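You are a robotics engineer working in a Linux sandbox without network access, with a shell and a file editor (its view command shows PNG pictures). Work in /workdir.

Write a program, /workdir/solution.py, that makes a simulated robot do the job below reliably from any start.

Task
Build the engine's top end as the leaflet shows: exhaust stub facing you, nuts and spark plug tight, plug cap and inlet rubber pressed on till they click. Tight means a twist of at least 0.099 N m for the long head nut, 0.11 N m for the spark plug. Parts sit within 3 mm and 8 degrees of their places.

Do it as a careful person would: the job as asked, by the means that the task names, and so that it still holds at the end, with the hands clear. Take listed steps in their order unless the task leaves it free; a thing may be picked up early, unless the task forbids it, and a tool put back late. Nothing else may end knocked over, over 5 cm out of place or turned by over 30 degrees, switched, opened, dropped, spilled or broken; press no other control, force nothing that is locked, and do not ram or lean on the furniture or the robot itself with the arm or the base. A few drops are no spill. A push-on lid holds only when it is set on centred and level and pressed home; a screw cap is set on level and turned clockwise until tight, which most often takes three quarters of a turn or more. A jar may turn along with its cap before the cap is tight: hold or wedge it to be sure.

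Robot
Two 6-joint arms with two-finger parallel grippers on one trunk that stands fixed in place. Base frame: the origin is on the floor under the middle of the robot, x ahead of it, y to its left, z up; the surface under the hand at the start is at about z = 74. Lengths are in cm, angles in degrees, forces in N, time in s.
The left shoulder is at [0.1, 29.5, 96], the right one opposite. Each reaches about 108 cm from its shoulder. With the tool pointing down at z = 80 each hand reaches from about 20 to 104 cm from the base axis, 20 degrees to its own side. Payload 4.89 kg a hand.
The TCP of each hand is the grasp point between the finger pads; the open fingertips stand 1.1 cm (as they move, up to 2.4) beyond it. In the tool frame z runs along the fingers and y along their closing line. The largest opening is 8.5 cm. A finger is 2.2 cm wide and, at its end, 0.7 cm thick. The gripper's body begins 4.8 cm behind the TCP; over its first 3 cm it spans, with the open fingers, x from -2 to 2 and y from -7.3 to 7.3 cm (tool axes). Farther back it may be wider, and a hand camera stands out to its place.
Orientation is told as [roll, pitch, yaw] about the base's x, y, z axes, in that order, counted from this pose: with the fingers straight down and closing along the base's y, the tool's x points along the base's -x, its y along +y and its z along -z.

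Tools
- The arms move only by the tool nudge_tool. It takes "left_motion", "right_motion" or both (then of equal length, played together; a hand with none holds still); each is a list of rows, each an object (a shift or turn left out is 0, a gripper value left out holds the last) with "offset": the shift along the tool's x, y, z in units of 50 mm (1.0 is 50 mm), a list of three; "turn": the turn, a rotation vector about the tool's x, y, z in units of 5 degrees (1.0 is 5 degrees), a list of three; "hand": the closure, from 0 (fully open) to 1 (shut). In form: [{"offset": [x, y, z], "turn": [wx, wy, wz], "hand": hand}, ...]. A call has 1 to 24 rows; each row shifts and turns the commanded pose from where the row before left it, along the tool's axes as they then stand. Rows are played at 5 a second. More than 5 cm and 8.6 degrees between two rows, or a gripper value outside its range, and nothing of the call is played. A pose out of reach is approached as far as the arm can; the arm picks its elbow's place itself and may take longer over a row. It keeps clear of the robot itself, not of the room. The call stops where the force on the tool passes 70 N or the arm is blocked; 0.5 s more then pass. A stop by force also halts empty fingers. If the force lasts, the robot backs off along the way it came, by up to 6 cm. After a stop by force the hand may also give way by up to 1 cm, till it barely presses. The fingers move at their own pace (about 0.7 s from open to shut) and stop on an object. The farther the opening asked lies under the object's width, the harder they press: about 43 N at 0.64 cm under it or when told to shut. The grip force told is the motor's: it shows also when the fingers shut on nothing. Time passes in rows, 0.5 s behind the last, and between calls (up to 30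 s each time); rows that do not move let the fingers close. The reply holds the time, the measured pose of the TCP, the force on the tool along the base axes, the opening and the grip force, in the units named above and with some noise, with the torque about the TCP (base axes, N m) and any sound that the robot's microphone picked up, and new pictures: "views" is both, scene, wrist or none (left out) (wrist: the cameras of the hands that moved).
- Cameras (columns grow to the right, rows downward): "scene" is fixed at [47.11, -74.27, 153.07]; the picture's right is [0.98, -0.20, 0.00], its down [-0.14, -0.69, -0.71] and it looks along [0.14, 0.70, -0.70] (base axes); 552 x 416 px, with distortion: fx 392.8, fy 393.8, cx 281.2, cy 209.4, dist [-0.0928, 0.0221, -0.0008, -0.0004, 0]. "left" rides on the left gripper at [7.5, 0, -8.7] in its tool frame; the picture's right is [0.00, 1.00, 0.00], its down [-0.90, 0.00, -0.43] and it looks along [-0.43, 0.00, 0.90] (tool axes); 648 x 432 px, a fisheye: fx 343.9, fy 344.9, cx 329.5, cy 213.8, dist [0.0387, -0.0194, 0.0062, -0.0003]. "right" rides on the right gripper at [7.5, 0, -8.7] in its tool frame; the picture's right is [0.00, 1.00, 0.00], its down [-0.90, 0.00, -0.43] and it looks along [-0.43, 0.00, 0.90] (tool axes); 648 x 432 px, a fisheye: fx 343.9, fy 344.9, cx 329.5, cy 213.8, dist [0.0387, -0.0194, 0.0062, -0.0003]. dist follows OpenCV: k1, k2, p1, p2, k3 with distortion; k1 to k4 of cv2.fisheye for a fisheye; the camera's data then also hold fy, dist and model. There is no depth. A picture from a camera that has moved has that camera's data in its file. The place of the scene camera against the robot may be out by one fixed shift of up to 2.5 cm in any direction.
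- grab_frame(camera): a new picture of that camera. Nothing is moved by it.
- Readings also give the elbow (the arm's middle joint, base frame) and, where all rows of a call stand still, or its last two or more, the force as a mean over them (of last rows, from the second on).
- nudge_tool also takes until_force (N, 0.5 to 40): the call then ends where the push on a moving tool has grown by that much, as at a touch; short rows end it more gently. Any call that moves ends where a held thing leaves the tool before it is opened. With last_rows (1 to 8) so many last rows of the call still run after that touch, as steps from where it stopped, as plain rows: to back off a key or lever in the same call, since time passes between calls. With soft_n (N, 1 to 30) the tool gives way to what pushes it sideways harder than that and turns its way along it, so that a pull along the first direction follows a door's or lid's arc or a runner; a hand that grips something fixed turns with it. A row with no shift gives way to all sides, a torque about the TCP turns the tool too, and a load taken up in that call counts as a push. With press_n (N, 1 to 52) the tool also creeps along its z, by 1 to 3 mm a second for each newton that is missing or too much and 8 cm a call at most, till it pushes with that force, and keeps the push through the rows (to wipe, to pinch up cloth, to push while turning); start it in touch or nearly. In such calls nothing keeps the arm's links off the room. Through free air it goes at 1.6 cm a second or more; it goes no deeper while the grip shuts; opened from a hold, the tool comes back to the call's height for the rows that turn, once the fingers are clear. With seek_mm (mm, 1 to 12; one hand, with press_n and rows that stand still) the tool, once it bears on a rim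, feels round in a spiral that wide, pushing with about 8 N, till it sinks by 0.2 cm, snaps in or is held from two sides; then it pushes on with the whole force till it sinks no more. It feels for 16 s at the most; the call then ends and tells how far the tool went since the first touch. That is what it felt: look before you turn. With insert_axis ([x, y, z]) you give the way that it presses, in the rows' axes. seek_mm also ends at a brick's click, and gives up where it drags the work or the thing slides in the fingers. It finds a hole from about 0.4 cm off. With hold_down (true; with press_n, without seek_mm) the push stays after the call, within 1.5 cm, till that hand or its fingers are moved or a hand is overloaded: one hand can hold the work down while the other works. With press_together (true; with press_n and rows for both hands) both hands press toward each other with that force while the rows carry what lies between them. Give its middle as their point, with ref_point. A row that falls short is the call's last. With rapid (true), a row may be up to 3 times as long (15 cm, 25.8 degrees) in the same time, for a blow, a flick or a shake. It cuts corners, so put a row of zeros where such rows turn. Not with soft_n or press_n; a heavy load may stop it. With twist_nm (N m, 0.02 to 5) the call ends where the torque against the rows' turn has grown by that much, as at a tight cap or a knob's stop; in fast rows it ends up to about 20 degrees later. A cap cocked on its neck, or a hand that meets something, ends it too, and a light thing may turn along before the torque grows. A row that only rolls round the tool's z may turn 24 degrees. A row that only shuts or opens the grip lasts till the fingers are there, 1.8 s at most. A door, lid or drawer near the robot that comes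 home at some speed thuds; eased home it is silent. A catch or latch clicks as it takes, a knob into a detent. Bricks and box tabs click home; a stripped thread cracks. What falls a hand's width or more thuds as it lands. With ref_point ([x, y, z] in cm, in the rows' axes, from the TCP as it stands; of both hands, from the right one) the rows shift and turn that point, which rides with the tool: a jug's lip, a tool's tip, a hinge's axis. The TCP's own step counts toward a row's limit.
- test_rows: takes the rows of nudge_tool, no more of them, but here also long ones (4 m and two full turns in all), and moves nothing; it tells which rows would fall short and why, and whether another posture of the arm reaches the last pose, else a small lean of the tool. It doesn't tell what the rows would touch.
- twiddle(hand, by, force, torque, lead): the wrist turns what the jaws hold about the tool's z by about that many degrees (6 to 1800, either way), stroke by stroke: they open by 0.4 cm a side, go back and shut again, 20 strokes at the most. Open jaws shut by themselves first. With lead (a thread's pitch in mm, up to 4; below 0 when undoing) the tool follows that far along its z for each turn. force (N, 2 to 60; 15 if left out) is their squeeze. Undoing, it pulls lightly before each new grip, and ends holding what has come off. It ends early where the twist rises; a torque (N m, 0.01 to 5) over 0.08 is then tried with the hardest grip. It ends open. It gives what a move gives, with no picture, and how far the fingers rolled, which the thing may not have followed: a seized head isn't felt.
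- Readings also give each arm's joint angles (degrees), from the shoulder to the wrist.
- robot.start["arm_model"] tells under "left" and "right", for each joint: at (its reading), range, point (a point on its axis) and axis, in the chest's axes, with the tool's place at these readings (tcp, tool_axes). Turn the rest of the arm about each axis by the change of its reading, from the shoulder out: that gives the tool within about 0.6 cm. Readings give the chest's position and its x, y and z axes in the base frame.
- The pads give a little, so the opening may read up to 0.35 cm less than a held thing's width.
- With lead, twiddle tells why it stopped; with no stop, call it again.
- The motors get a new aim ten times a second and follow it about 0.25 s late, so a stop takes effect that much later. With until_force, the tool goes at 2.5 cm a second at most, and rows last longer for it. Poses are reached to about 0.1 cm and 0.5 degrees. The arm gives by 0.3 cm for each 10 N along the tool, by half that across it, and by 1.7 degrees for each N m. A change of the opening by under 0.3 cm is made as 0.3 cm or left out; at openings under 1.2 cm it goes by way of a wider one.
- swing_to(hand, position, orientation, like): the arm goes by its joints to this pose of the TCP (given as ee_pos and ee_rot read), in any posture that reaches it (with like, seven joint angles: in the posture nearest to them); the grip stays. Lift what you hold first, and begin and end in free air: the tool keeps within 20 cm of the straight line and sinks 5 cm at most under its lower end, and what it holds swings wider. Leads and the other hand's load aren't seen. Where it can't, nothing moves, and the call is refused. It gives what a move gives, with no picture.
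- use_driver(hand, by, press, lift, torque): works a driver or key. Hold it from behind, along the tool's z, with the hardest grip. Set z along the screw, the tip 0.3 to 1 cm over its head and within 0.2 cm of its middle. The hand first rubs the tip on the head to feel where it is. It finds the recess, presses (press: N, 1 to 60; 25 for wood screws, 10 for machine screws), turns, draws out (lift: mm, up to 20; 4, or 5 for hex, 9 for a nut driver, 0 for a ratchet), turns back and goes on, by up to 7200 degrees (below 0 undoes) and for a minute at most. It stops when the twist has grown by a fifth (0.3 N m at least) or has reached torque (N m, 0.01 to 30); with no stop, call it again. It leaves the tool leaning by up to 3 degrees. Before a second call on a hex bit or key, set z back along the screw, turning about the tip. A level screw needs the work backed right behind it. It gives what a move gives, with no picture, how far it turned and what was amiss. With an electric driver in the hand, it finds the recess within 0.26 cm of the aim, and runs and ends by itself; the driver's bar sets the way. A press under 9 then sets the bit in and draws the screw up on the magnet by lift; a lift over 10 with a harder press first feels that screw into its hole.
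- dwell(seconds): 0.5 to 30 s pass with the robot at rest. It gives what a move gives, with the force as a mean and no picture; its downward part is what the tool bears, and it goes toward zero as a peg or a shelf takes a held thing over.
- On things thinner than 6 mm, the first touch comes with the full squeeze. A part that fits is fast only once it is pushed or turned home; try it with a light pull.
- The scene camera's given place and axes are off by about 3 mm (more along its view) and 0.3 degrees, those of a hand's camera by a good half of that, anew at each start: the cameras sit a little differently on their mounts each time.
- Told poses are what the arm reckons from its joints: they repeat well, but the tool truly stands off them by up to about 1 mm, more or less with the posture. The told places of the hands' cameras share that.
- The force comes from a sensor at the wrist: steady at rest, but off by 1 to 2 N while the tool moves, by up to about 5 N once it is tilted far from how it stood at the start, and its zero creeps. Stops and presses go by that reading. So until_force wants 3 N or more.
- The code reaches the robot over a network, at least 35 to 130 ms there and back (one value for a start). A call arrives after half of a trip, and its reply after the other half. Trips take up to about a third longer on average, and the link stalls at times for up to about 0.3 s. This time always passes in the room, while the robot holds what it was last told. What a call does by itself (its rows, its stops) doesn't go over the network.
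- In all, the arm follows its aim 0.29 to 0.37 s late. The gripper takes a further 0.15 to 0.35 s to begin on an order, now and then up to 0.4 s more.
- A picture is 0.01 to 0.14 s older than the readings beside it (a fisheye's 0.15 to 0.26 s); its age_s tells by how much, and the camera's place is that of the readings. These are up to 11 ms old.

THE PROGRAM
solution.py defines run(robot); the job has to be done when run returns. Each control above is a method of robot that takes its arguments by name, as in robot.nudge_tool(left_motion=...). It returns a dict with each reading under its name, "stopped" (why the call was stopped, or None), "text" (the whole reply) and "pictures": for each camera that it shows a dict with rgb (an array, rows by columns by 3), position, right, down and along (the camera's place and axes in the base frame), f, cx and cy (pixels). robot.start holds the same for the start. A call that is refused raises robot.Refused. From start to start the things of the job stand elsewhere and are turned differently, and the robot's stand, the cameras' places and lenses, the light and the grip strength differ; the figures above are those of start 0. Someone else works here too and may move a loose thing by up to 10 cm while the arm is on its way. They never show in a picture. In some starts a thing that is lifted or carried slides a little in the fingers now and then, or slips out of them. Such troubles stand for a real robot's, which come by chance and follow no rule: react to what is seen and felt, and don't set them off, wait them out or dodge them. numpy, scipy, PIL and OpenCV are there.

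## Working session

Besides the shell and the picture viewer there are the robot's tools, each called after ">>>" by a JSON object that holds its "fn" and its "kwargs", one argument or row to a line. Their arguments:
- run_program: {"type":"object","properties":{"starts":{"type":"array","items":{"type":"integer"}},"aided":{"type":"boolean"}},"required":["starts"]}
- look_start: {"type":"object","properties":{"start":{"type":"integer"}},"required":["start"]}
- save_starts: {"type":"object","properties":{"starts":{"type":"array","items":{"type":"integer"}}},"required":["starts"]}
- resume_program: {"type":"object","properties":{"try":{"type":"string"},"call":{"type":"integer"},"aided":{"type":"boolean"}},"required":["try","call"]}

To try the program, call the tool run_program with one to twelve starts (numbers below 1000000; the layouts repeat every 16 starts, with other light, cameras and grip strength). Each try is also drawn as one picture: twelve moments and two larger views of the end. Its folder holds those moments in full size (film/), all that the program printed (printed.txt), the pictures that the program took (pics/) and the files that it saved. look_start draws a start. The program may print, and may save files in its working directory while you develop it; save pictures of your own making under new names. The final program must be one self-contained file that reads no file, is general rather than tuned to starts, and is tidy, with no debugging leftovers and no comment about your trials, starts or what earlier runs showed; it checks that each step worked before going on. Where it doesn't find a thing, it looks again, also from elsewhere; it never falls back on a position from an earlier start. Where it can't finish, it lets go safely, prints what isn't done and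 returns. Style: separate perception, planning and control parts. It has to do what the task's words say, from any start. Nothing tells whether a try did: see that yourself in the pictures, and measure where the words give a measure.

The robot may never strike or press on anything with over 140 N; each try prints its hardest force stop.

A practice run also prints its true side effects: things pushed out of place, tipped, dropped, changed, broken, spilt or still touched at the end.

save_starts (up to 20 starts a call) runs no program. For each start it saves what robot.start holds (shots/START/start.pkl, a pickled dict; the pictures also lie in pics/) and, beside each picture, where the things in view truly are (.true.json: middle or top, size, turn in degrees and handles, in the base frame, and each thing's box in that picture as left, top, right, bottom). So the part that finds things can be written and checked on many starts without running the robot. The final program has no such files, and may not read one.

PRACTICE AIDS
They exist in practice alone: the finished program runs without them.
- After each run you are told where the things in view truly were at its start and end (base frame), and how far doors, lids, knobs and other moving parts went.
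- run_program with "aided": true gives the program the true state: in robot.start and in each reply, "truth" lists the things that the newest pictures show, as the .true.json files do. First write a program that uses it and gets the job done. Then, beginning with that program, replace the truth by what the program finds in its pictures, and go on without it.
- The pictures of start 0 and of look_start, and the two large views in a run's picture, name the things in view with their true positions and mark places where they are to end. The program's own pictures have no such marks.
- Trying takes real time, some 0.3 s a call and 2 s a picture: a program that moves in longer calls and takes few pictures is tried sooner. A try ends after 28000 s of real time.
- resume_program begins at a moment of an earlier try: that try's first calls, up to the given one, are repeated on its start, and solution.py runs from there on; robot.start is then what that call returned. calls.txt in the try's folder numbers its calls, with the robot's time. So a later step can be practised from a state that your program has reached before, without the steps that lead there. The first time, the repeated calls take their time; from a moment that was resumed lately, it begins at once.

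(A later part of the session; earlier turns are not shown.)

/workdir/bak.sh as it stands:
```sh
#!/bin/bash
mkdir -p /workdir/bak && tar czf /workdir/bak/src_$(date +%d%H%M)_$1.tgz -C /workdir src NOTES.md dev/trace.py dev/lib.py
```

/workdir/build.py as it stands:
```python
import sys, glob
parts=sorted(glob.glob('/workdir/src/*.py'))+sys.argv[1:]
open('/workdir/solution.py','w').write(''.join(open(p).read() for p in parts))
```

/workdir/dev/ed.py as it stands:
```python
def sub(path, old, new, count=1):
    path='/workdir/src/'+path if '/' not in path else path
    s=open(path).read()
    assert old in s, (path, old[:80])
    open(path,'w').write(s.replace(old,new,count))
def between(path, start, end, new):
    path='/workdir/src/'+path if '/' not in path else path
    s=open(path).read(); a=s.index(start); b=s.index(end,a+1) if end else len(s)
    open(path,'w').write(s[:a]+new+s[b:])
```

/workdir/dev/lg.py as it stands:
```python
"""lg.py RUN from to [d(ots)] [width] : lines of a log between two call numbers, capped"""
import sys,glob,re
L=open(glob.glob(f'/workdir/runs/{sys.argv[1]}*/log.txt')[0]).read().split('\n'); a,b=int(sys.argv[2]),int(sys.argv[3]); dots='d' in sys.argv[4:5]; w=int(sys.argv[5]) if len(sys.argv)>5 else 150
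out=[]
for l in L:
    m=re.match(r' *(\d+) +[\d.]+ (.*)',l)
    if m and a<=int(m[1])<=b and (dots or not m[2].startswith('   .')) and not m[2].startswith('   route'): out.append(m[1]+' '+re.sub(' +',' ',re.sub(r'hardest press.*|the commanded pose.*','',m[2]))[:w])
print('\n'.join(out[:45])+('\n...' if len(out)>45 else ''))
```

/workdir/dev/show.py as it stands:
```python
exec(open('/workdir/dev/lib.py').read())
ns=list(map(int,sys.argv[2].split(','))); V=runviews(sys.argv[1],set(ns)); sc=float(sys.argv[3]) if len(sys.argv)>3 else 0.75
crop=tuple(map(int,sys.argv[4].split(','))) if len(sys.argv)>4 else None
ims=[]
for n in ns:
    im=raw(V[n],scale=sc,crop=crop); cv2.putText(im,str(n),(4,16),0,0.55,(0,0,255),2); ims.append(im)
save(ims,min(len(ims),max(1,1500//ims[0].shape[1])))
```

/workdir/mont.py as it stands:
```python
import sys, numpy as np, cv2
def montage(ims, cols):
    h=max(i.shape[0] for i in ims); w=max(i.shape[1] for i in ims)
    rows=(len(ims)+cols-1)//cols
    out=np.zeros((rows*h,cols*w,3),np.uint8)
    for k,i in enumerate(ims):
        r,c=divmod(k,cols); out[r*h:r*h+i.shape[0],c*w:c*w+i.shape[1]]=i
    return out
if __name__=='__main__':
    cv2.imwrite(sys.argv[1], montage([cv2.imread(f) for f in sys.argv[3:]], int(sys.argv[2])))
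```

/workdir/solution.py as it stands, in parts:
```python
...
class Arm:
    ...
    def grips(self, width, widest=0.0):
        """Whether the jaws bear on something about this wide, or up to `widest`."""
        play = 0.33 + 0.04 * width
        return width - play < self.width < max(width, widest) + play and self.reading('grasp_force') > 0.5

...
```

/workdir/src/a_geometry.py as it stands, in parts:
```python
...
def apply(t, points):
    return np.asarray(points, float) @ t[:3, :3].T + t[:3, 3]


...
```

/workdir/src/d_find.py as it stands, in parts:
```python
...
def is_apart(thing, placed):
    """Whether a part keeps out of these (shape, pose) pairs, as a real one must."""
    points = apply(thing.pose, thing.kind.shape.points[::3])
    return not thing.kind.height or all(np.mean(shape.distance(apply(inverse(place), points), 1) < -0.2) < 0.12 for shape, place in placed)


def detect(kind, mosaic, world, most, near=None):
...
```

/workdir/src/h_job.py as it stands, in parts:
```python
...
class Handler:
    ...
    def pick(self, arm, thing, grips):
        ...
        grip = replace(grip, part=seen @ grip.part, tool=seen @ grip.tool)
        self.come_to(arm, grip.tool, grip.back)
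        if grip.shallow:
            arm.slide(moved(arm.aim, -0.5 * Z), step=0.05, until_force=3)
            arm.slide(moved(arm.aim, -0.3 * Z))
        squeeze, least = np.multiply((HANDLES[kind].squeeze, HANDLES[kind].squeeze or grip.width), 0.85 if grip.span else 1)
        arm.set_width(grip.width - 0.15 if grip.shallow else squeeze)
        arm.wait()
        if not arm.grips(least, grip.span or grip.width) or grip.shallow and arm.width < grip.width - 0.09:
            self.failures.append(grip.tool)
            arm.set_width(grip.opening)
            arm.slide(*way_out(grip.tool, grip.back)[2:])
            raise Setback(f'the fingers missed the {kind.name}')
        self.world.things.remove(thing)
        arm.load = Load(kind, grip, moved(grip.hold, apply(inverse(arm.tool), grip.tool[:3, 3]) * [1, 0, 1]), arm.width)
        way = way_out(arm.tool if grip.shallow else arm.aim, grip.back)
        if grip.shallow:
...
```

```bash
cd /workdir && python3 dev/lg.py 038_start44 0 31 n 420 | cut -c1-420; python3 dev/lg.py 038_start44 240 351 n 230 | grep -v "plan "; python3 dev/show.py 038_start44 23,24,29,31 0.75
```

```text
4 detect crankcase v[1, 2]: [73.98 2.86 73.99] c0.32 s0.55
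30 detect crankcase v[9, 10]: [74.53 2.96 73.98] c0.25 s0.67; [85.22 29.86 73.95] c0.16 s0.31
30 detect leaflet v[9, 10]: [95.71 3.41 74. ] c0.35 s0.75; [64.81 17.32 74. ] c0.08 s0.10
30 detect washer board v[9, 10]: [ 69.62 -26.06 73.94] c0.72 s0.94; [91.37 27.9 73.97] c0.43 s0.43
30 detect gasket rack v[9, 10]: [85.3 28.47 73.91] c0.73 s0.77; [ 78.17 -27.24 73.99] c0.44 s0.25
30 detect barrel v[9, 10]: [59.43 3.31 77.39] c0.58 s0.93 z1.00; [67.91 22.16 77.4 ] c0.20 s0.20 z1.00
30 detect head v[9, 10]: [66.96 21.46 75.24] c0.48 s0.81 z1.00; [106.98 20.97 75.28] c0.11 s0.26 z1.00
30 detect green gasket v[9, 10]: [85.88 21.49 75.77] c0.59 s0.98 z1.00
30 detect copper gasket v[9, 10]: [84.74 35.43 75.81] c0.47 s0.94 z1.00; [ 59.05 -19.43 75. ] c0.05 s0.09 z1.00; [ 59.95 -20.59 75. ] c0.05 s0.08 z1.00
30 detect inlet rubber v[9, 10]: [ 58.78 -28.36 76.35] c0.62 s0.95 z1.00; [ 84.91 -30.49 76.7 ] c0.14 s0.29 z0.00; [96.6 43.89 75.5 ] c0.14 s0.25 z1.00
30 detect plug cap v[9, 10]: [ 85.29 -30.56 75.05] c0.73 s0.81 z0.00
30 detect head nut v[9, 10]: [ 72.02 -44.29 74.64] c0.61 s0.85 z-0.00; [60.53 -6.02 74.6 ] c0.61 s0.79 z-0.00; [ 72.71 -22.23 75.53] c0.59 s0.75 z-0.00; [ 76.76 -29.09 75.54] c0.67 s0.64 z0.00
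30 detect spark plug v[9, 10]: [88.86 -1.47 75.04] c0.55 s0.72 z-0.00; [ 68.86 -15.81 75.95] c0.18 s0.40 z0.00; [ 67.18 -21.39 75.95] c0.19 s0.37 z0.00; [ 63.64 -30.48 75.95] c0.15 s0.40 z-0.00; [ 65.48 -26.86 75.95] c0.16 s0.36 z0.00
30 detect washer v[9, 10]: [ 63.35 -32.44 75.79] c0.44 s0.92 z1.00; [ 66.76 -21.96 75.79] c0.40 s0.92 z1.00; [ 65.07 -27.19 75.78] c0.39 s0.92 z1.00; [ 68.49 -16.73 75.79] c0.38 s0.91 z1.00; [ 69.46 -10.87 74.89] c0.15 s0.40 z1.00; [ 79.73 -10.83 74.88] c0.17 s0.37 z1.00; [79.68 9.81 74.89] c0.14 s0.40 z1.00; [69.43 9.84 74.89] c0.13 s0.40 z1.00; [50.07 46.84 75.8 ] c0.10 s0.32 z1.00
30 detect dowel v[9, 10]: [ 66.63 -32.31 75.7 ] c0.52 s0.74 z1.00; [ 88.13 -28.05 74.79] c0.44 s0.80 z1.00; [53.03 4.36 74.59] c0.27 s0.86 z-0.00; [ 70.06 -12.69 74.59] c0.28 s0.53 z0.00; [96.24 47.33 74.59] c0.23 s0.55 z-0.00
30 ==== inlet rubber (0.0, -9.82)
30 plan right cost 0.12 lean 0 open 5.0 direct True
240 detect dowel v[54, 55]: [86.18 40.48 75.47] c0.10 s0.52 z-0.00; [83.03 40.23 75.48] c0.06 s0.49 z-0.00; [91.63 47.96 74.59] c0.07 s0.31 z-0.00
240 SETBACK the dowel is not where it seemed to be
294 detect barrel v[71, 72]: [59.42 3.29 77.33] c0.50 s0.94 z1.00; [67.97 21.68 77.4 ] c0.29 s0.14 z1.00
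294 detect head v[71, 72]: [66.94 21.43 75.22] c0.49 s0.88 z1.00; [106.71 21.24 75.28] c0.24 s0.27 z1.00
294 detect green gasket v[71, 72]: [85.85 21.5 75.7 ] c0.61 s0.94 z1.00
294 detect copper gasket v[71, 72]: [84.73 35.48 75.79] c0.41 s0.93 z1.00; [ 62.63 -13.82 74.99] c0.05 s0.11 z1.00; [ 60.21 -20.5 75. ] c0.05 s0.06 z1.00
294 detect plug cap v[71, 72]: [ 85.26 -30.6 75.03] c0.75 s0.80 z0.00
294 detect head nut v[71, 72]: [ 72.19 -44.32 74.64] c0.67 s0.81 z-0.00; [ 76.73 -29.1 75.53] c0.74 s0.73 z-0.00; [ 72.76 -22.28 75.55] c0.71 s0.74 z-0.00; [60.51 -6.1 74.56] c0.60 s0.87 z-0.00; [86.83 27.41 75.55] c0.06 s0.41 z0.00; 
294 detect spark plug v[71, 72]: [88.81 -1.54 74.99] c0.23 s0.73 z-0.00; [107.95 25.16 75.05] c0.50 s0.31 z0.00; [ 66.62 -23.07 75.94] c0.21 s0.35 z-0.00; [ 68.01 -17.33 75.95] c0.20 s0.35 z0.00; [ 65.38 -25.78 75.93] c0.20 s0.32 z-0.
294 detect washer v[71, 72]: [ 66.77 -21.99 75.8 ] c0.62 s0.97 z1.00; [ 65.05 -27.24 75.8 ] c0.59 s0.95 z1.00; [ 68.45 -16.79 75.78] c0.57 s0.84 z1.00; [ 63.37 -32.43 75.79] c0.48 s0.90 z1.00; [ 69.4 -10.97 74.9 ] c0.19 s0.41 z1.00; [
294 detect dowel v[71, 72]: [ 93.54 -35.01 74.79] c0.42 s0.77 z1.00; [53.21 4.12 74.59] c0.28 s0.76 z0.00; [88.08 33.31 75.49] c0.19 s0.64 z-0.00; [ 84.61 -28.94 74.6 ] c0.20 s0.47 z0.00; [50.26 -5.91 74.59] c0.16 s0.37 z-0.00
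302 detect dowel v[73, 74]: [ 93.61 -34.99 74.79] c0.52 s0.82 z1.00
302 -- pick [ 93.61 -34.99 74.79] z1.00
305 again v75 s0.88/0.82 d[-0. -0. -0.]
312 held v76 s0.80 n60 d[-0.05 -0.01 0. ] a0.2
316 held v77 s0.62 n60 d[0.01 0. 0. ] a0.1
316 engine v77 d[-0.03 0.06] at [74.51 2.99]
318 aimed lean 24 err [-0.05 -0.01 0. ]
322 lowered [ 0.03 -0.05 14.72]
324 -- seat_dowel
327 engine v78 d[0. 0.] at [74.51 2.99]
351 done seat_dowel None
351 ==== green gasket (0.0, 0.0)
```

View /workdir/v/a.png

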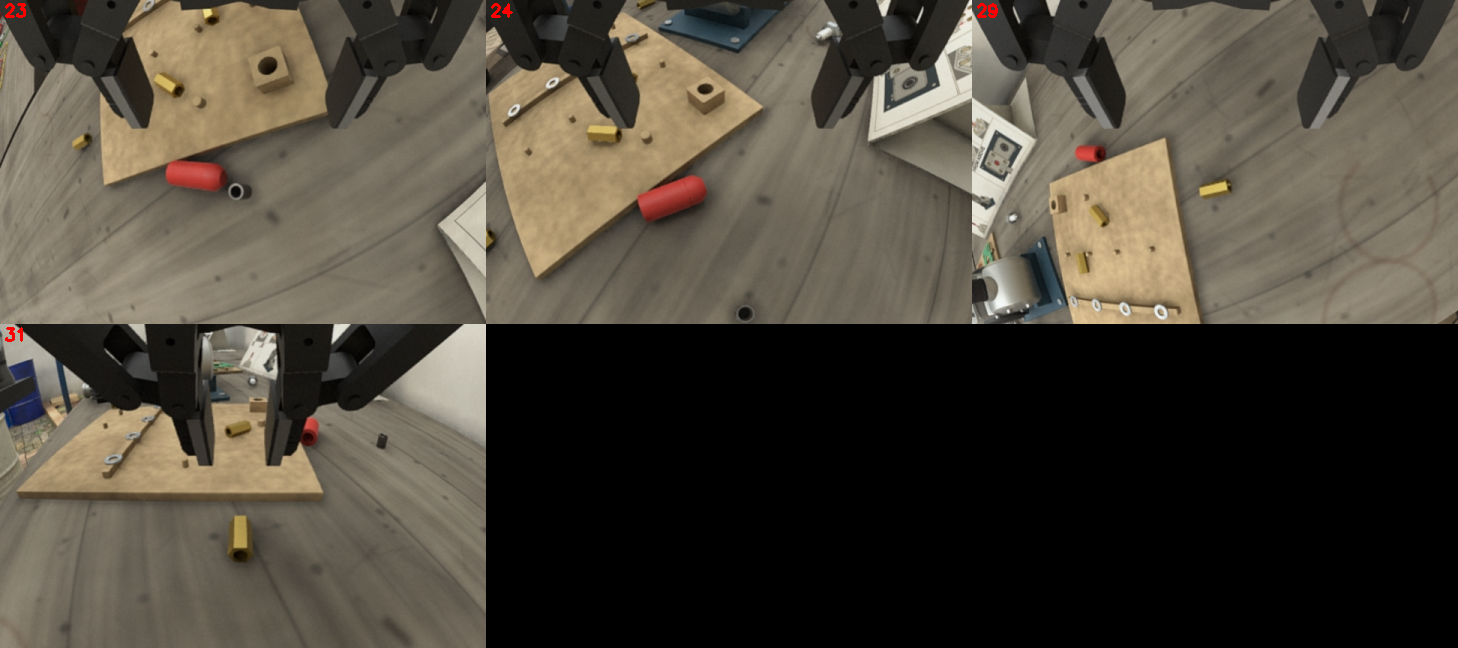

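```bash
cd /workdir && grep -n "class Prism" -A62 src/a_geometry.py src/b_shapes.py | cut -d- -f3- | cut -c1-170 | head -130; grep -n "def tube_shape" -A10 src/b_shapes.py; grep -n "class Kind" -A32 src/b_shapes.py
```

```text
src/a_geometry.py:126:class Prism:
    """A convex outline drawn up from z0 to z1, narrowed to `taper` at the top and set at `place`.

    tone is +1 for a thing brighter than its background, -1 for a darker one, 0 if it may be either.
    edges names those worth looking for: t(op), b(ottom), s(ides).
    """

    def __init__(self, outline, z0, z1, taper=1.0, place=np.eye(4), tone=0, edges='tbs'):
        middle = outline.mean(0)
        low = np.c_[outline, np.full(len(outline), z0)]
        high = np.c_[middle + (outline - middle) * taper, np.full(len(outline), z1)]
        self.low, self.high = apply(place, low), apply(place, high)
        self.up = place[:3, 2]
        self.sides = unit(np.cross(np.roll(self.low, -1, 0) - self.low, self.high - self.low))
        self.normals = np.vstack([self.sides, self.up, -self.up])
        self.offsets = np.sum(self.normals * np.vstack([self.low, self.high[:1], self.low[:1]]), 1)
        self.tone, self.edges = tone, edges
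        corners = np.r_[self.low, self.high]
        self.wire = np.r_[corners, (corners + np.r_[np.roll(self.low, 1, 0), np.roll(self.high, 1, 0)]) / 2]

    def segments(self):
        """Each edge as (start, end, normal of one face, normal of the other, tone, always shown)."""
        for i, side in enumerate(self.sides):
            j = (i + 1) % len(self.sides)
            if 't' in self.edges:
                yield self.high[i], self.high[j], self.up, side, self.tone, False
            if 'b' in self.edges:
                yield self.low[i], self.low[j], -self.up, side, self.tone, False
            if 's' in self.edges:
                yield self.low[i], self.high[i], self.sides[i - 1], side, self.tone, False

    def distance(self, points):
        """A lower bound of the distance from the solid, negative inside."""
        return (points @ self.normals.T - self.offsets).max(-1)

    def hides(self, points, eye, grown=-0.02):
        start = points @ self.normals.T - self.offsets - grown
        rate = (eye - points) @ self.normals.T
        crossing = -start / np.where(np.abs(rate) < 1e-9, 1e-9, rate)
        enter = np.where(rate < 0, crossing, 0).max(1)
        leave = np.where(rate >= 0, crossing, 1).min(1)
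        return np.maximum(enter, 0) < np.minimum(leave, 1)


class Mark:
    """An outline on a flat face that looks up (or down): a hole or a patch. tone is that of its inside."""

    def __init__(self, outline, z, tone=-1, facing=1):
        self.points = np.c_[outline, np.full(len(outline), z)]
        self.tone, self.facing = tone, facing

    def segments(self):
        for a, b in zip(self.points, np.roll(self.points, -1, 0)):
            yield a, b, Z * self.facing, unit(np.cross(b - a, Z)), self.tone, True


class Line:
    """A single edge that shows from the side `facing`; tone is that of the side away from `outward`."""

    def __init__(self, start, end, facing, outward, tone):
        self.edge = np.array(start, float), np.array(end, float), facing, outward, tone, True

    def segments(self):
133:def tube_shape(outline, bore, height, tone, squash=(1, 1)):
134-    inner = circle(bore) * squash
135-    return Shape([Prism(outline * squash, 0, height, tone=tone), Mark(inner, height, 0), Mark(inner, 0, 0, facing=-1)], 0.1)
136-
137-
138-def washer_shape():
139-    return Shape([Prism(circle(0.89), 0, 0.2, edges='t'), Mark(circle(0.45), 0.2, 0)], 0.1)
140-
141-
142-def cap_shape():
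143-    return Shape([Prism(circle(1.03), 0, 4.24, tone=1, edges='bs'), Mark(circle(0.63), 0, facing=-1),
159:class Kind:
160-    """A sort of thing. Its origin is the middle of the end that goes on first, and z points up once it is fitted."""
161-    name: str
162-    shape: Shape
163-    cue: callable                     # how like it a colour (light, red, yellow) is, from 0 to 1
164-    patch: np.ndarray                 # the outline of that colour from above ...
165-    patch_height: float               # ... at this height
166-    yaws: range                       # the turns in which that outline is tried
167-    period: float = 360.0             # the thing looks the same when turned by this much
168-    height: float = 0.0               # given for the parts
169-    radius: float = 0.0               # given for the small parts, which may lie on their sides
170-    tint: tuple = (0.33, 0.34, 0.33)  # the colour channel in which its edges' tones hold
171-    hole: float = 0.0                 # the radius of a hole in the patch
172-    rigour: int = 1                   # how much its edges count against its colour
173-
174-    @property
175-    def size(self):
176-        return np.ptp(self.shape.box, axis=0).max()
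177-
178-    @property
179-    def little(self):
180-        return self.size < 7
181-
182-    @property
183-    def flat(self):
184-        return 0 < self.height < 0.5
185-
186-
187-def blue(light, red, yellow):
188-    return ramp(-red - yellow, 0.25, 0.5)
189-
190-
191-def wooden(light, red, yellow):
```

```bash
cd /workdir && python3 - <<'E'
exec(open('dev/ed.py').read())
sub('d_find.py',"""    points = apply(thing.pose, thing.kind.shape.points[::3])
    return not""","""    points = apply(thing.pose, thing.kind.shape.points[::3])
    if thing.kind.radius:
        points = np.r_[points, (points + thing.middle) / 2]
    return not""")
E
grep -n "min(caught\|0.55) for stud\|home\[2, 3\] + 0.05\|forces = " src/*.py | cut -c1-140
python3 build.py dev/trace.py && python3 - <<'E'
exec(open('/workdir/dev/lib.py').read())
E
head -30 dev/lib.py
```

```text
src/b_shapes.py:271:                 *(Place(NUT, stud, STUD_TOP, 22.9, 22.4, 0.55) for stud in STUDS),
src/h_job.py:108:                if min(caught, height()) < place.entry - 0.2:
src/h_job.py:233:            if arm.tool[2, 3] > home[2, 3] + 0.05:
src/h_job.py:430:        forces = (8, 15) if arm.grips(arm.load.width) else ()
import glob, pickle, sys
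sys.path.insert(0,'/workdir')
for _f in sorted(glob.glob('/workdir/src/*.py')):
    exec(compile(open(_f).read(), _f, 'exec'))
from mont import montage
np.set_printoptions(precision=3,suppress=True,linewidth=170)
def told_axes(p): 
    u,_,vt=np.linalg.svd(np.array([p['right'],p['down'],p['along']]).T); return u@vt
def mkview(p, tcp, w, mount=None):
    R=told_axes(p)@CAMERA_MOUNT[:3,:3].T
    tool=pose(tcp,R)
    return View(p, tool@(CAMERA_MOUNT if mount is None else mount), tool, w)
def startview(s,c,mount=None):
    d=pickle.load(open(f'/workdir/shots/{s}/start.pkl','rb'))
    return mkview(d['pictures'][c], d[c+'_ee_pos'], d[c+'_width'], mount)
def overlay(view, pts_list, zoom=4, pad=15, gamma=1.0, centre=None, half=None, flip=True):
    """pts_list: list of world point arrays"""
    uvs=[view.project(p) for p in pts_list]
    allp=np.vstack(uvs) if uvs else None
    if centre is None:
        lo=np.maximum(allp.min(0)-pad,0).astype(int); hi=np.minimum(allp.max(0)+pad,view.size).astype(int)
    else:
        c=view.project(np.array(centre,float)) if len(centre)==3 else np.array(centre)
        lo=np.maximum(c-half,0).astype(int); hi=np.minimum(c+half,view.size).astype(int)
    if (hi-lo).min()<2: return np.zeros((10,10,3),np.uint8)
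    im=((view.rgb[lo[1]:hi[1],lo[0]:hi[0],::-1]/255)**gamma*255).astype(np.uint8)
    im=cv2.resize(im,None,fx=zoom,fy=zoom,interpolation=cv2.INTER_CUBIC)
    for uv,col in zip(uvs,itertools.cycle([(0,0,255),(0,255,0),(255,0,255),(255,255,0),(0,255,255)])):
        for q in uv:
            q=((q-lo+0.5)*zoom-0.5)
```

```bash
cd /workdir && for s in 37 41 48 33 36; do echo "--- $s"; grep -B9 "SETBACK" runs/038_start$s/log.txt | grep -v route | cut -c1-175 | sed -E 's/ +/ /g' | grep -v "  \. r [0-9]* \[" | grep "SETBACK\|-- pick\|again\|held\|stopped\|aimed\| 2 \[" | head -22; done
```

```text
--- 37
 36 89.9 -- pick [101.28 -38.89 75.47] z1.00
 39 98.3 again v13 s0.76/0.82 d[ 0.02 -0. 0. ]
 42 104.1 . r 2 [100.85 -39.03 77.72] w 3.28 g 2.5 F [1. 0.1 0.6] Tz 0.02 stopped in row 2 (right hand): the held thing left the tool; the commanded pose is now the me
 44 106.7 . r 2 [100.85 -39.03 77.71] w 4.96 g 0.0 F [0.3 0.4 0.4] Tz 0.01 
 45 108.8 SETBACK the fingers missed the inlet rubber
 266 579.7 -- pick [90.01 36.75 75.76] z1.00
 269 586.8 again v43 s0.98/0.99 d[-0.03 -0.05 -0. ]
 272 592.1 . l 2 [90.1 33.68 77.91] w 1.96 g 33.5 F [-1.4 0.2 0.7] Tz 0.03 
 276 596.2 held v44 s0.76 n194 d[ 0. -0.02 0. ] a0.3
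 277 599.6 . l 24 [86.97 25.47 96.17] w 0.0 g 27.2 F [-0.7 -0.1 -0.1] Tz 0.0 heard: thud | stopped in row 9 (left hand): the held thing left the tool; the commanded pose 
 277 599.6 SETBACK the left arm did not get through (stopped in row 9 (left hand): the held thing left the tool; the commanded pose is now the measured one)
 313 662.4 -- pick [71.31 38.93 75.3 ] z1.00
 316 666.8 again v52 s0.87/0.85 d[-0.01 -0.03 -0. ]
 319 671.9 . l 2 [71.74 38.65 78.03] w 2.81 g 33.9 F [-0.6 -1.4 2.4] Tz -0.02 
 321 674.7 . l 6 [71.74 38.63 83.32] w 0.0 g 20.8 F [-1.1 -1.2 1.4] Tz -0.07 stopped in row 6 (left hand): the held thing left the tool; the commanded pose is now the me
 323 675.8 SETBACK the head slipped out
--- 41
 612 1286.1 -- pick [ 69.21 -10.46 75.42] z-0.00
 615 1295.4 again v83 s0.93/0.91 d[-0.03 -0.03 0. ]
 619 1301.9 . r 2 [ 67.78 -11.1 77.57] w 1.52 g 32.7 F [-0.4 -3.1 1.4] Tz 0.2 
 623 1306.1 held v84 s0.90 n149 d[-0.02 -0.01 -0. ] a0.1
 625 1315.5 . r 17 [ 64.11 9.43 118.24] w 0.0 g 24.8 F [-0.1 -1. -2.6] Tz -0.08 heard: thud | stopped in row 7 (right hand): the held thing left the tool; the commanded
 625 1315.5 SETBACK the right arm did not get through (stopped in row 7 (right hand): the held thing left the tool; the commanded pose is now the measured one)
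 626 1317.0 . r 2 [ 64.11 9.42 118.24] w 2.5 g 0.0 F [ 0. -1.2 -2.1] Tz -0.06 
 643 1363.0 SETBACK the head nut is not where it seemed to be
 908 1900.2 -- pick [82.95 -7.5 75. ] z-0.00
 911 1914.9 again v119 s0.73/0.71 d[-0.04 0.03 -0. ]
 917 1923.3 . r 2 [83.79 -9.86 76.73] w 2.42 g 32.6 F [-1. 0.6 -1.1] Tz -0.05 
 919 1925.9 . r 2 [83.79 -9.86 76.73] w 3.39 g 0.0 F [-0.8 0.6 -1.3] Tz -0.06 
 920 1927.6 SETBACK the fingers missed the spark plug
--- 48
 212 441.0 -- pick [55.55 16.47 77.38] z1.00
 215 447.2 again v36 s0.13/0.94 d[ 0.44 0.01 -0. ]
 215 447.2 SETBACK the barrel has moved
 848 1761.7 -- pick [56.65 -6.99 75. ] z-0.00
 851 1783.7 again v105 s0.72/0.73 d[ 0.01 -0.04 -0. ]
 854 1789.1 . r 2 [56.65 -7. 76.49] w 2.4 g 44.0 F [ 0.8 -0.5 -0.8] Tz 0.01 
 856 1791.8 . r 2 [56.65 -7. 76.49] w 3.44 g 0.1 F [ 0.2 -0.5 -1.3] Tz 0.0 
 857 1793.5 SETBACK the fingers missed the spark plug
--- 33
 227 467.9 -- pick [65.68 15.49 77.36] z1.00
 231 477.8 again v36 s0.93/0.97 d[0. 0.02 0. ]
 234 483.0 . l 2 [64.62 18.77 81.66] w 2.77 g 42.3 F [-0.3 -1.7 0.2] Tz -0.05 
 236 485.7 . l 6 [64.65 18.74 87.04] w 0.0 g 34.0 F [ 0. -0.4 -0.1] Tz -0.02 stopped in row 6 (left hand): the held thing left the tool; the commanded pose is now the me
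 238 486.8 SETBACK the barrel slipped out
 553 1128.2 -- pick [ 85.3 -44.36 74.59] z-0.00
 557 1142.7 again v82 s0.93/0.81 d[-0.03 -0.05 -0. ]
 560 1147.8 . r 2 [ 83.73 -44.4 76.75] w 1.48 g 42.1 F [0. 0.2 0.1] Tz 0.02 
 564 1151.8 held v83 s0.91 n149 d[ 0.02 -0.01 0. ] a0.2
 565 1155.3 . r 24 [ 87.43 -27.33 89.81] w 0.0 g 33.8 F [ 0.2 1.8 -0.2] Tz -0.08 stopped in row 9 (right hand): the held thing left the tool; the commanded pose is now t
 565 1155.3 SETBACK the right arm did not get through (stopped in row 9 (right hand): the held thing left the tool; the commanded pose is now the measured one)
 962 1773.9 -- pick [ 80.73 -17.79 75.51] z-0.00
 965 1785.5 again v96 s0.78/0.71 d[ 0.05 -0.03 0. ]
 967 1788.9 . r 7 {'until_force': 5} [ 80.85 -19.67 78.27] w 2.81 g 0.0 F [0.4 4.1 1.2] Tz -0.01 stopped in row 7 (right hand): TOUCH
 968 1790.3 . r 4 {'until_force': 5} [ 80.79 -19.57 78.31] w 2.81 g 0.1 F [0.1 2.8 0.8] Tz -0.04 stopped in row 4 (right hand): TOUCH
 969 1792.0 SETBACK the fingers met something on their way down
 976 1808.2 -- pick [ 80.75 -17.74 75.48] z-0.00
 979 1819.1 again v99 s0.76/0.75 d[ 0. -0.02 0. ]
 981 1822.3 . r 7 {'until_force': 5} [ 80.82 -19.34 78.5 ] w 2.85 g 0.1 F [-0.5 2.8 1. ] Tz -0.06 stopped in row 7 (right hand): TOUCH
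 982 1823.6 . r 4 {'until_force': 5} [ 80.77 -19.21 78.45] w 2.85 g 0.1 F [-0.4 3.5 0.7] Tz -0.07 stopped in row 4 (right hand): TOUCH
 983 1825.3 SETBACK the fingers met something on their way down
 990 1839.8 -- pick [ 80.76 -17.8 75.5 ] z-0.00
--- 36
 698 1437.1 -- pick [ 58.56 -13.84 74.62] z-0.00
 701 1447.3 again v91 s0.97/0.72 d[ 0.02 -0.01 -0. ]
 704 1452.6 . l 2 [ 57.18 -14.44 76.7 ] w 1.51 g 42.3 F [ 0.4 -0.2 0.9] Tz 0.08 
 706 1455.4 . l 6 [ 57.22 -14.44 82.48] w 0.0 g 30.4 F [ 1. 0. -0.4] Tz 0.05 stopped in row 6 (left hand): the held thing left the tool; the commanded pose is now the 
 708 1456.4 SETBACK the head nut slipped out
```

```bash
cd /workdir && sed -n 1,135p src/e_plan3_grasp.py; python3 dev/lg.py 038_start41 900 945 n 150;  python3 dev/lg.py 038_start48 840 880 n 150
```

```text
# ======================================================================================
# Planning: how to take a part, set it in its place and turn it
# ======================================================================================

@dataclass(frozen=True)
class Handle:
    """Where the fingers close on a part that stands upright."""
    width: float          # what the jaws close on
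    height: float         # the spot between the pads ...
    depth: float          # ... and how far below it the fingers may reach
    leans: tuple          # how the fingers may lean about their closing line
    aside: float = 0.0    # a part with a bore is taken by its wall, this far from its middle
    bare: float = 0.0     # taken from the side, this much of its foot stays clear of the fingers
    squeeze: float = 0.0  # the opening asked for


HANDLES = {RUBBER: Handle(3.56, 2.1, 0.9, (0, 15, 30), bare=0.6, squeeze=3.1),
           DOWEL: Handle(1.12, 1.1, 0.85, (24, 32, 0), bare=-0.3),
           GREEN: Handle(2.23, 0.1, 0.3, (0, 25, 45), aside=3.27),
           BARREL: Handle(2.77, 6.2, 0.9, (0, 10, 25, 45), aside=3.42),
           COPPER: Handle(1.94, 0.1, 0.27, (0, 25, 45), aside=3.03),
           HEAD: Handle(2.81, 2.05, 0.62, (0, 10, 20)),
           WASHER: Handle(1.6, 0.1, 0.52, (0, 14, 26)),
           NUT: Handle(1.4, 2.1, 1.1, (0, 15, 30), bare=0.75),
           PLUG: Handle(1.12, 4.0, 1.1, (0, 15, 30), bare=2.9),
           CAP: Handle(2.0, 3.3, 1.3, (0, 15, 30), bare=1.5)}


@dataclass
class Grip:
    part: np.ndarray        # the part's pose, or one that looks the same
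    tool: np.ndarray
    width: float
    cost: float
    span: float = 0.0       # given if the part may turn as the jaws close: what they have to open round
    shallow: bool = False   # the fingertips have to touch the floor beside the part
    opening: float = 0.0
    back: np.ndarray = None  # the direction from which the hand comes

    @property
    def hold(self):
        return inverse(self.tool) @ self.part


def pinch(frame, lean, depth, width):
    """The tool closing along the frame's y on its origin, the lowest corner of the fingers `depth` below that."""
    sine, cosine = math.sin(math.radians(abs(lean))), math.cos(math.radians(lean))
    beside = min(1.1, 0.5 * depth / max(sine, 1e-6))
    beyond = (depth - beside * sine) / cosine
    return frame @ DOWN @ turn(Y, lean) @ shift(x=math.copysign(1.1 - beside, lean), z=beyond - fingertip(width))


def fingertips_on(frame, lean, width):
    """The tool closing along the frame's y, with the lowest part of its rounded fingertips at the origin."""
    return frame @ DOWN @ turn(Y, lean) @ shift(x=0.8 * np.sign(lean), z=-fingertip(width))


def both_ways(leans):
    return sorted({sign * lean for lean in leans for sign in (-1, 1)})


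def standing_grips(kind, part, floor):
    """Grips from the part's top side. A thin part on a floor is taken with the corners of leaning fingers."""
    handle = HANDLES[kind]
    step = 90 if handle.aside else 180 if kind is HEAD else 15
    for yaw, side in itertools.product(range(0, 360, step), both_ways([handle.aside])):
        frame = part @ turn(Z, yaw) @ shift(0, side, handle.height)
        room = frame[2, 3] - floor
        shallow, depth = room < 0.25, handle.depth if kind.radius else min(handle.depth, room - 0.02)
        leans = (13, 18, 26) if shallow else handle.leans
        for lean in both_ways(leans):
            tool = (fingertips_on(moved(frame, (0.2 - room) * Z), lean, handle.width) if shallow
                    else pinch(frame, lean, depth, handle.width))
            cost = (0.1 + 0.2 * shallow) * leans.index(abs(lean)) + 0.05 * (lean < 0) + 2 * abs(frame[2, 1]) + shallow
            yield Grip(part, tool, handle.width, cost + abs(lean) / 30 * bool(handle.aside), shallow=shallow)


def lying_grips(kind, part):
    """Grips from the side that lean toward the part's top."""
    handle, axis = HANDLES[kind], part[:3, 2]
    depth = min(kind.radius - 0.12, 1.3)
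    for roll, sense, lean in itertools.product((0, -12, 12), (-1, 1), (30, 40, 20, 10, 50)):
        frame = pose(part[:3, 3], np.c_[sense * axis, unit(np.cross(Z, sense * axis)), unit(Z - axis[2] * axis)])
        lower_finger = (handle.width / 2 + 1.0) * math.sin(math.radians(abs(roll)))
        tool = pinch(frame @ turn(X, roll), sense * lean, depth - lower_finger, handle.width)
        corners = apply(inverse(part) @ tool, [(x, 0, fingertip(handle.width)) for x in (-1.1, 1.1)])
        cost = abs(roll) / 20 + abs(lean - 33) / 60 + 0.35 * (sense > 0)
        if depth - lower_finger > 0.35:
            yield Grip(part, moved(tool, (handle.bare - corners[:, 2].min()) * axis), handle.width, cost)


def moving_grips(thing):
    """Grips from all sides on a small part, which only serve to move it."""
    kind, axis = thing.kind, thing.pose[:3, 2]
    width, depth = HANDLES[kind].width, min(kind.radius - 0.12, 1.3)
    ends = both_ways((0, 0.3 * kind.height)) if abs(axis[2]) < 0.7 else [0]
    for yaw, lean, roll, end in itertools.product(np.arange(0, 360, 22.5), both_ways(range(0, 61, 12)), (0, -10, 10), ends):
        frame = upright(thing.middle + end * axis, heading(axis) + yaw) @ turn(X, roll)
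        along = min(abs(frame[:3, 1] @ axis), 1.0)
        across = math.sqrt(1 - along ** 2)
        span = round(2 * (kind.height * along + 2 * kind.radius * across) + 0.2) / 2
        bite = depth - (span / 2 + 1.1) * math.sin(math.radians(abs(roll)))
        if bite > 0.1 and (along < 0.5 or not end):
            cost = 1 + abs(lean) / 60 + 1.5 * along * across + abs(roll) / 20 + 0.4 * (end != 0)
            yield Grip(thing.pose, pinch(frame, lean, bite, width), width, cost, span)


def shunning(grips, failures):
    """The grips, dearer where they are like a tool pose that has failed."""
    def alike(tool, other):
        return gap(tool, other)[0] < 2 and abs(tool[:3, 1] @ other[:3, 1]) > 0.92 and tool[:3, 2] @ other[:3, 2] > 0.95
    grips = [replace(grip, cost=grip.cost + 0.6 * sum(alike(grip.tool, other) for other in failures)) for grip in grips]
    return sorted(grips, key=lambda grip: grip.cost)


def grips_of(thing, floor):
    """The ways to take a thing for fitting, the best first. A plain tube may go on with either end."""
    kind, parts = thing.kind, [thing.pose]
    if kind in (RUBBER, DOWEL, NUT):
        parts.append(thing.pose @ shift(z=kind.height) @ turn(X, 180))
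    grips = []
    for part in parts:
        if part[2, 2] > (0.7 if kind.radius else -0.3):
            grips += standing_grips(kind, part, floor)
        elif kind.radius and part[2, 2] > -0.7:
            grips += lying_grips(kind, part)
    return sorted(grips, key=lambda grip: grip.cost)


def way_out(tool, back, length=5.0):
    """Tool poses that rise a little and then draw back."""
    return [moved(tool, offset) for offset in (0 * Z, 0.5 * Z, *(0.8 * Z + k * length * back for k in (0, 0.3, 0.6, 1)))]

901 done screw None
901 ==== spark plug (0.0, 0.0)
901 plan right cost 1.80 lean 16 open 3.4 direct False
908 detect spark plug v[117, 118]: [82.95 -7.5 75. ] c0.25 s0.71 z-0.00
908 plan right cost 1.82 lean 24 open 3.4 direct False
908 -- pick [82.95 -7.5 75. ] z-0.00
911 again v119 s0.73/0.71 d[-0.04 0.03 -0. ]
920 SETBACK the fingers missed the spark plug
920 plan right cost 1.84 lean 16 open 3.4 direct False
927 detect spark plug v[120, 121]: [82.96 -7.49 75. ] c0.32 s0.70 z-0.00
927 plan right cost 1.79 lean 10 open 7.9 direct False
927 -- pick [82.96 -7.49 75. ] z-0.00
931 again v122 s0.75/0.70 d[-0.06 -0.01 -0. ]
936 plan right cost 1.12 lean 23 open 2.5 direct True
941 put down [ 94.13 -38.32 75.05] z[ 0.45 0.9 -0. ] y-129
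941 plan right cost 1.12 lean 23 open 2.5 direct True
842 put down [52.51 -8.35 75.05] z[ 0.87 0.5 -0. ] y-76
842 plan right cost 1.45 lean 10 open 2.5 direct True
848 detect spark plug v[103, 104]: [56.65 -6.99 75. ] c0.57 s0.73 z-0.00; [63.26 8.94 75.83] c0.14 s0.28 z0.00
848 plan right cost 1.01 lean 0 open 3.4 direct False
848 -- pick [56.65 -6.99 75. ] z-0.00
851 again v105 s0.72/0.73 d[ 0.01 -0.04 -0. ]
857 SETBACK the fingers missed the spark plug
857 plan right cost 1.02 lean 0 open 7.4 direct False
864 detect spark plug v[106, 107]: [56.64 -7.02 74.99] c0.47 s0.74 z-0.00
864 plan right cost 1.01 lean 0 open 7.4 direct False
864 -- pick [56.64 -7.02 74.99] z-0.00
867 again v108 s0.72/0.74 d[ 0.07 -0.02 -0. ]
872 plan right cost 1.61 lean 10 open 2.5 direct True
877 put down [51.86 -6.42 75.06] z[ 0.89 0.46 -0. ] y-141
877 plan right cost 1.61 lean 10 open 2.5 direct True
```

```bash
cd /workdir && python3 - <<'E'
exec(open('dev/ed.py').read())
sub('h_job.py',"arm.grips(least, grip.span or grip.width)","arm.grips(least, 1.1 * grip.span or grip.width)")
E
python3 build.py dev/trace.py && python3 -c "import ast;ast.parse(open('solution.py').read())" && ./bak.sh nut_on_stud
```

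```text
(no output)
```

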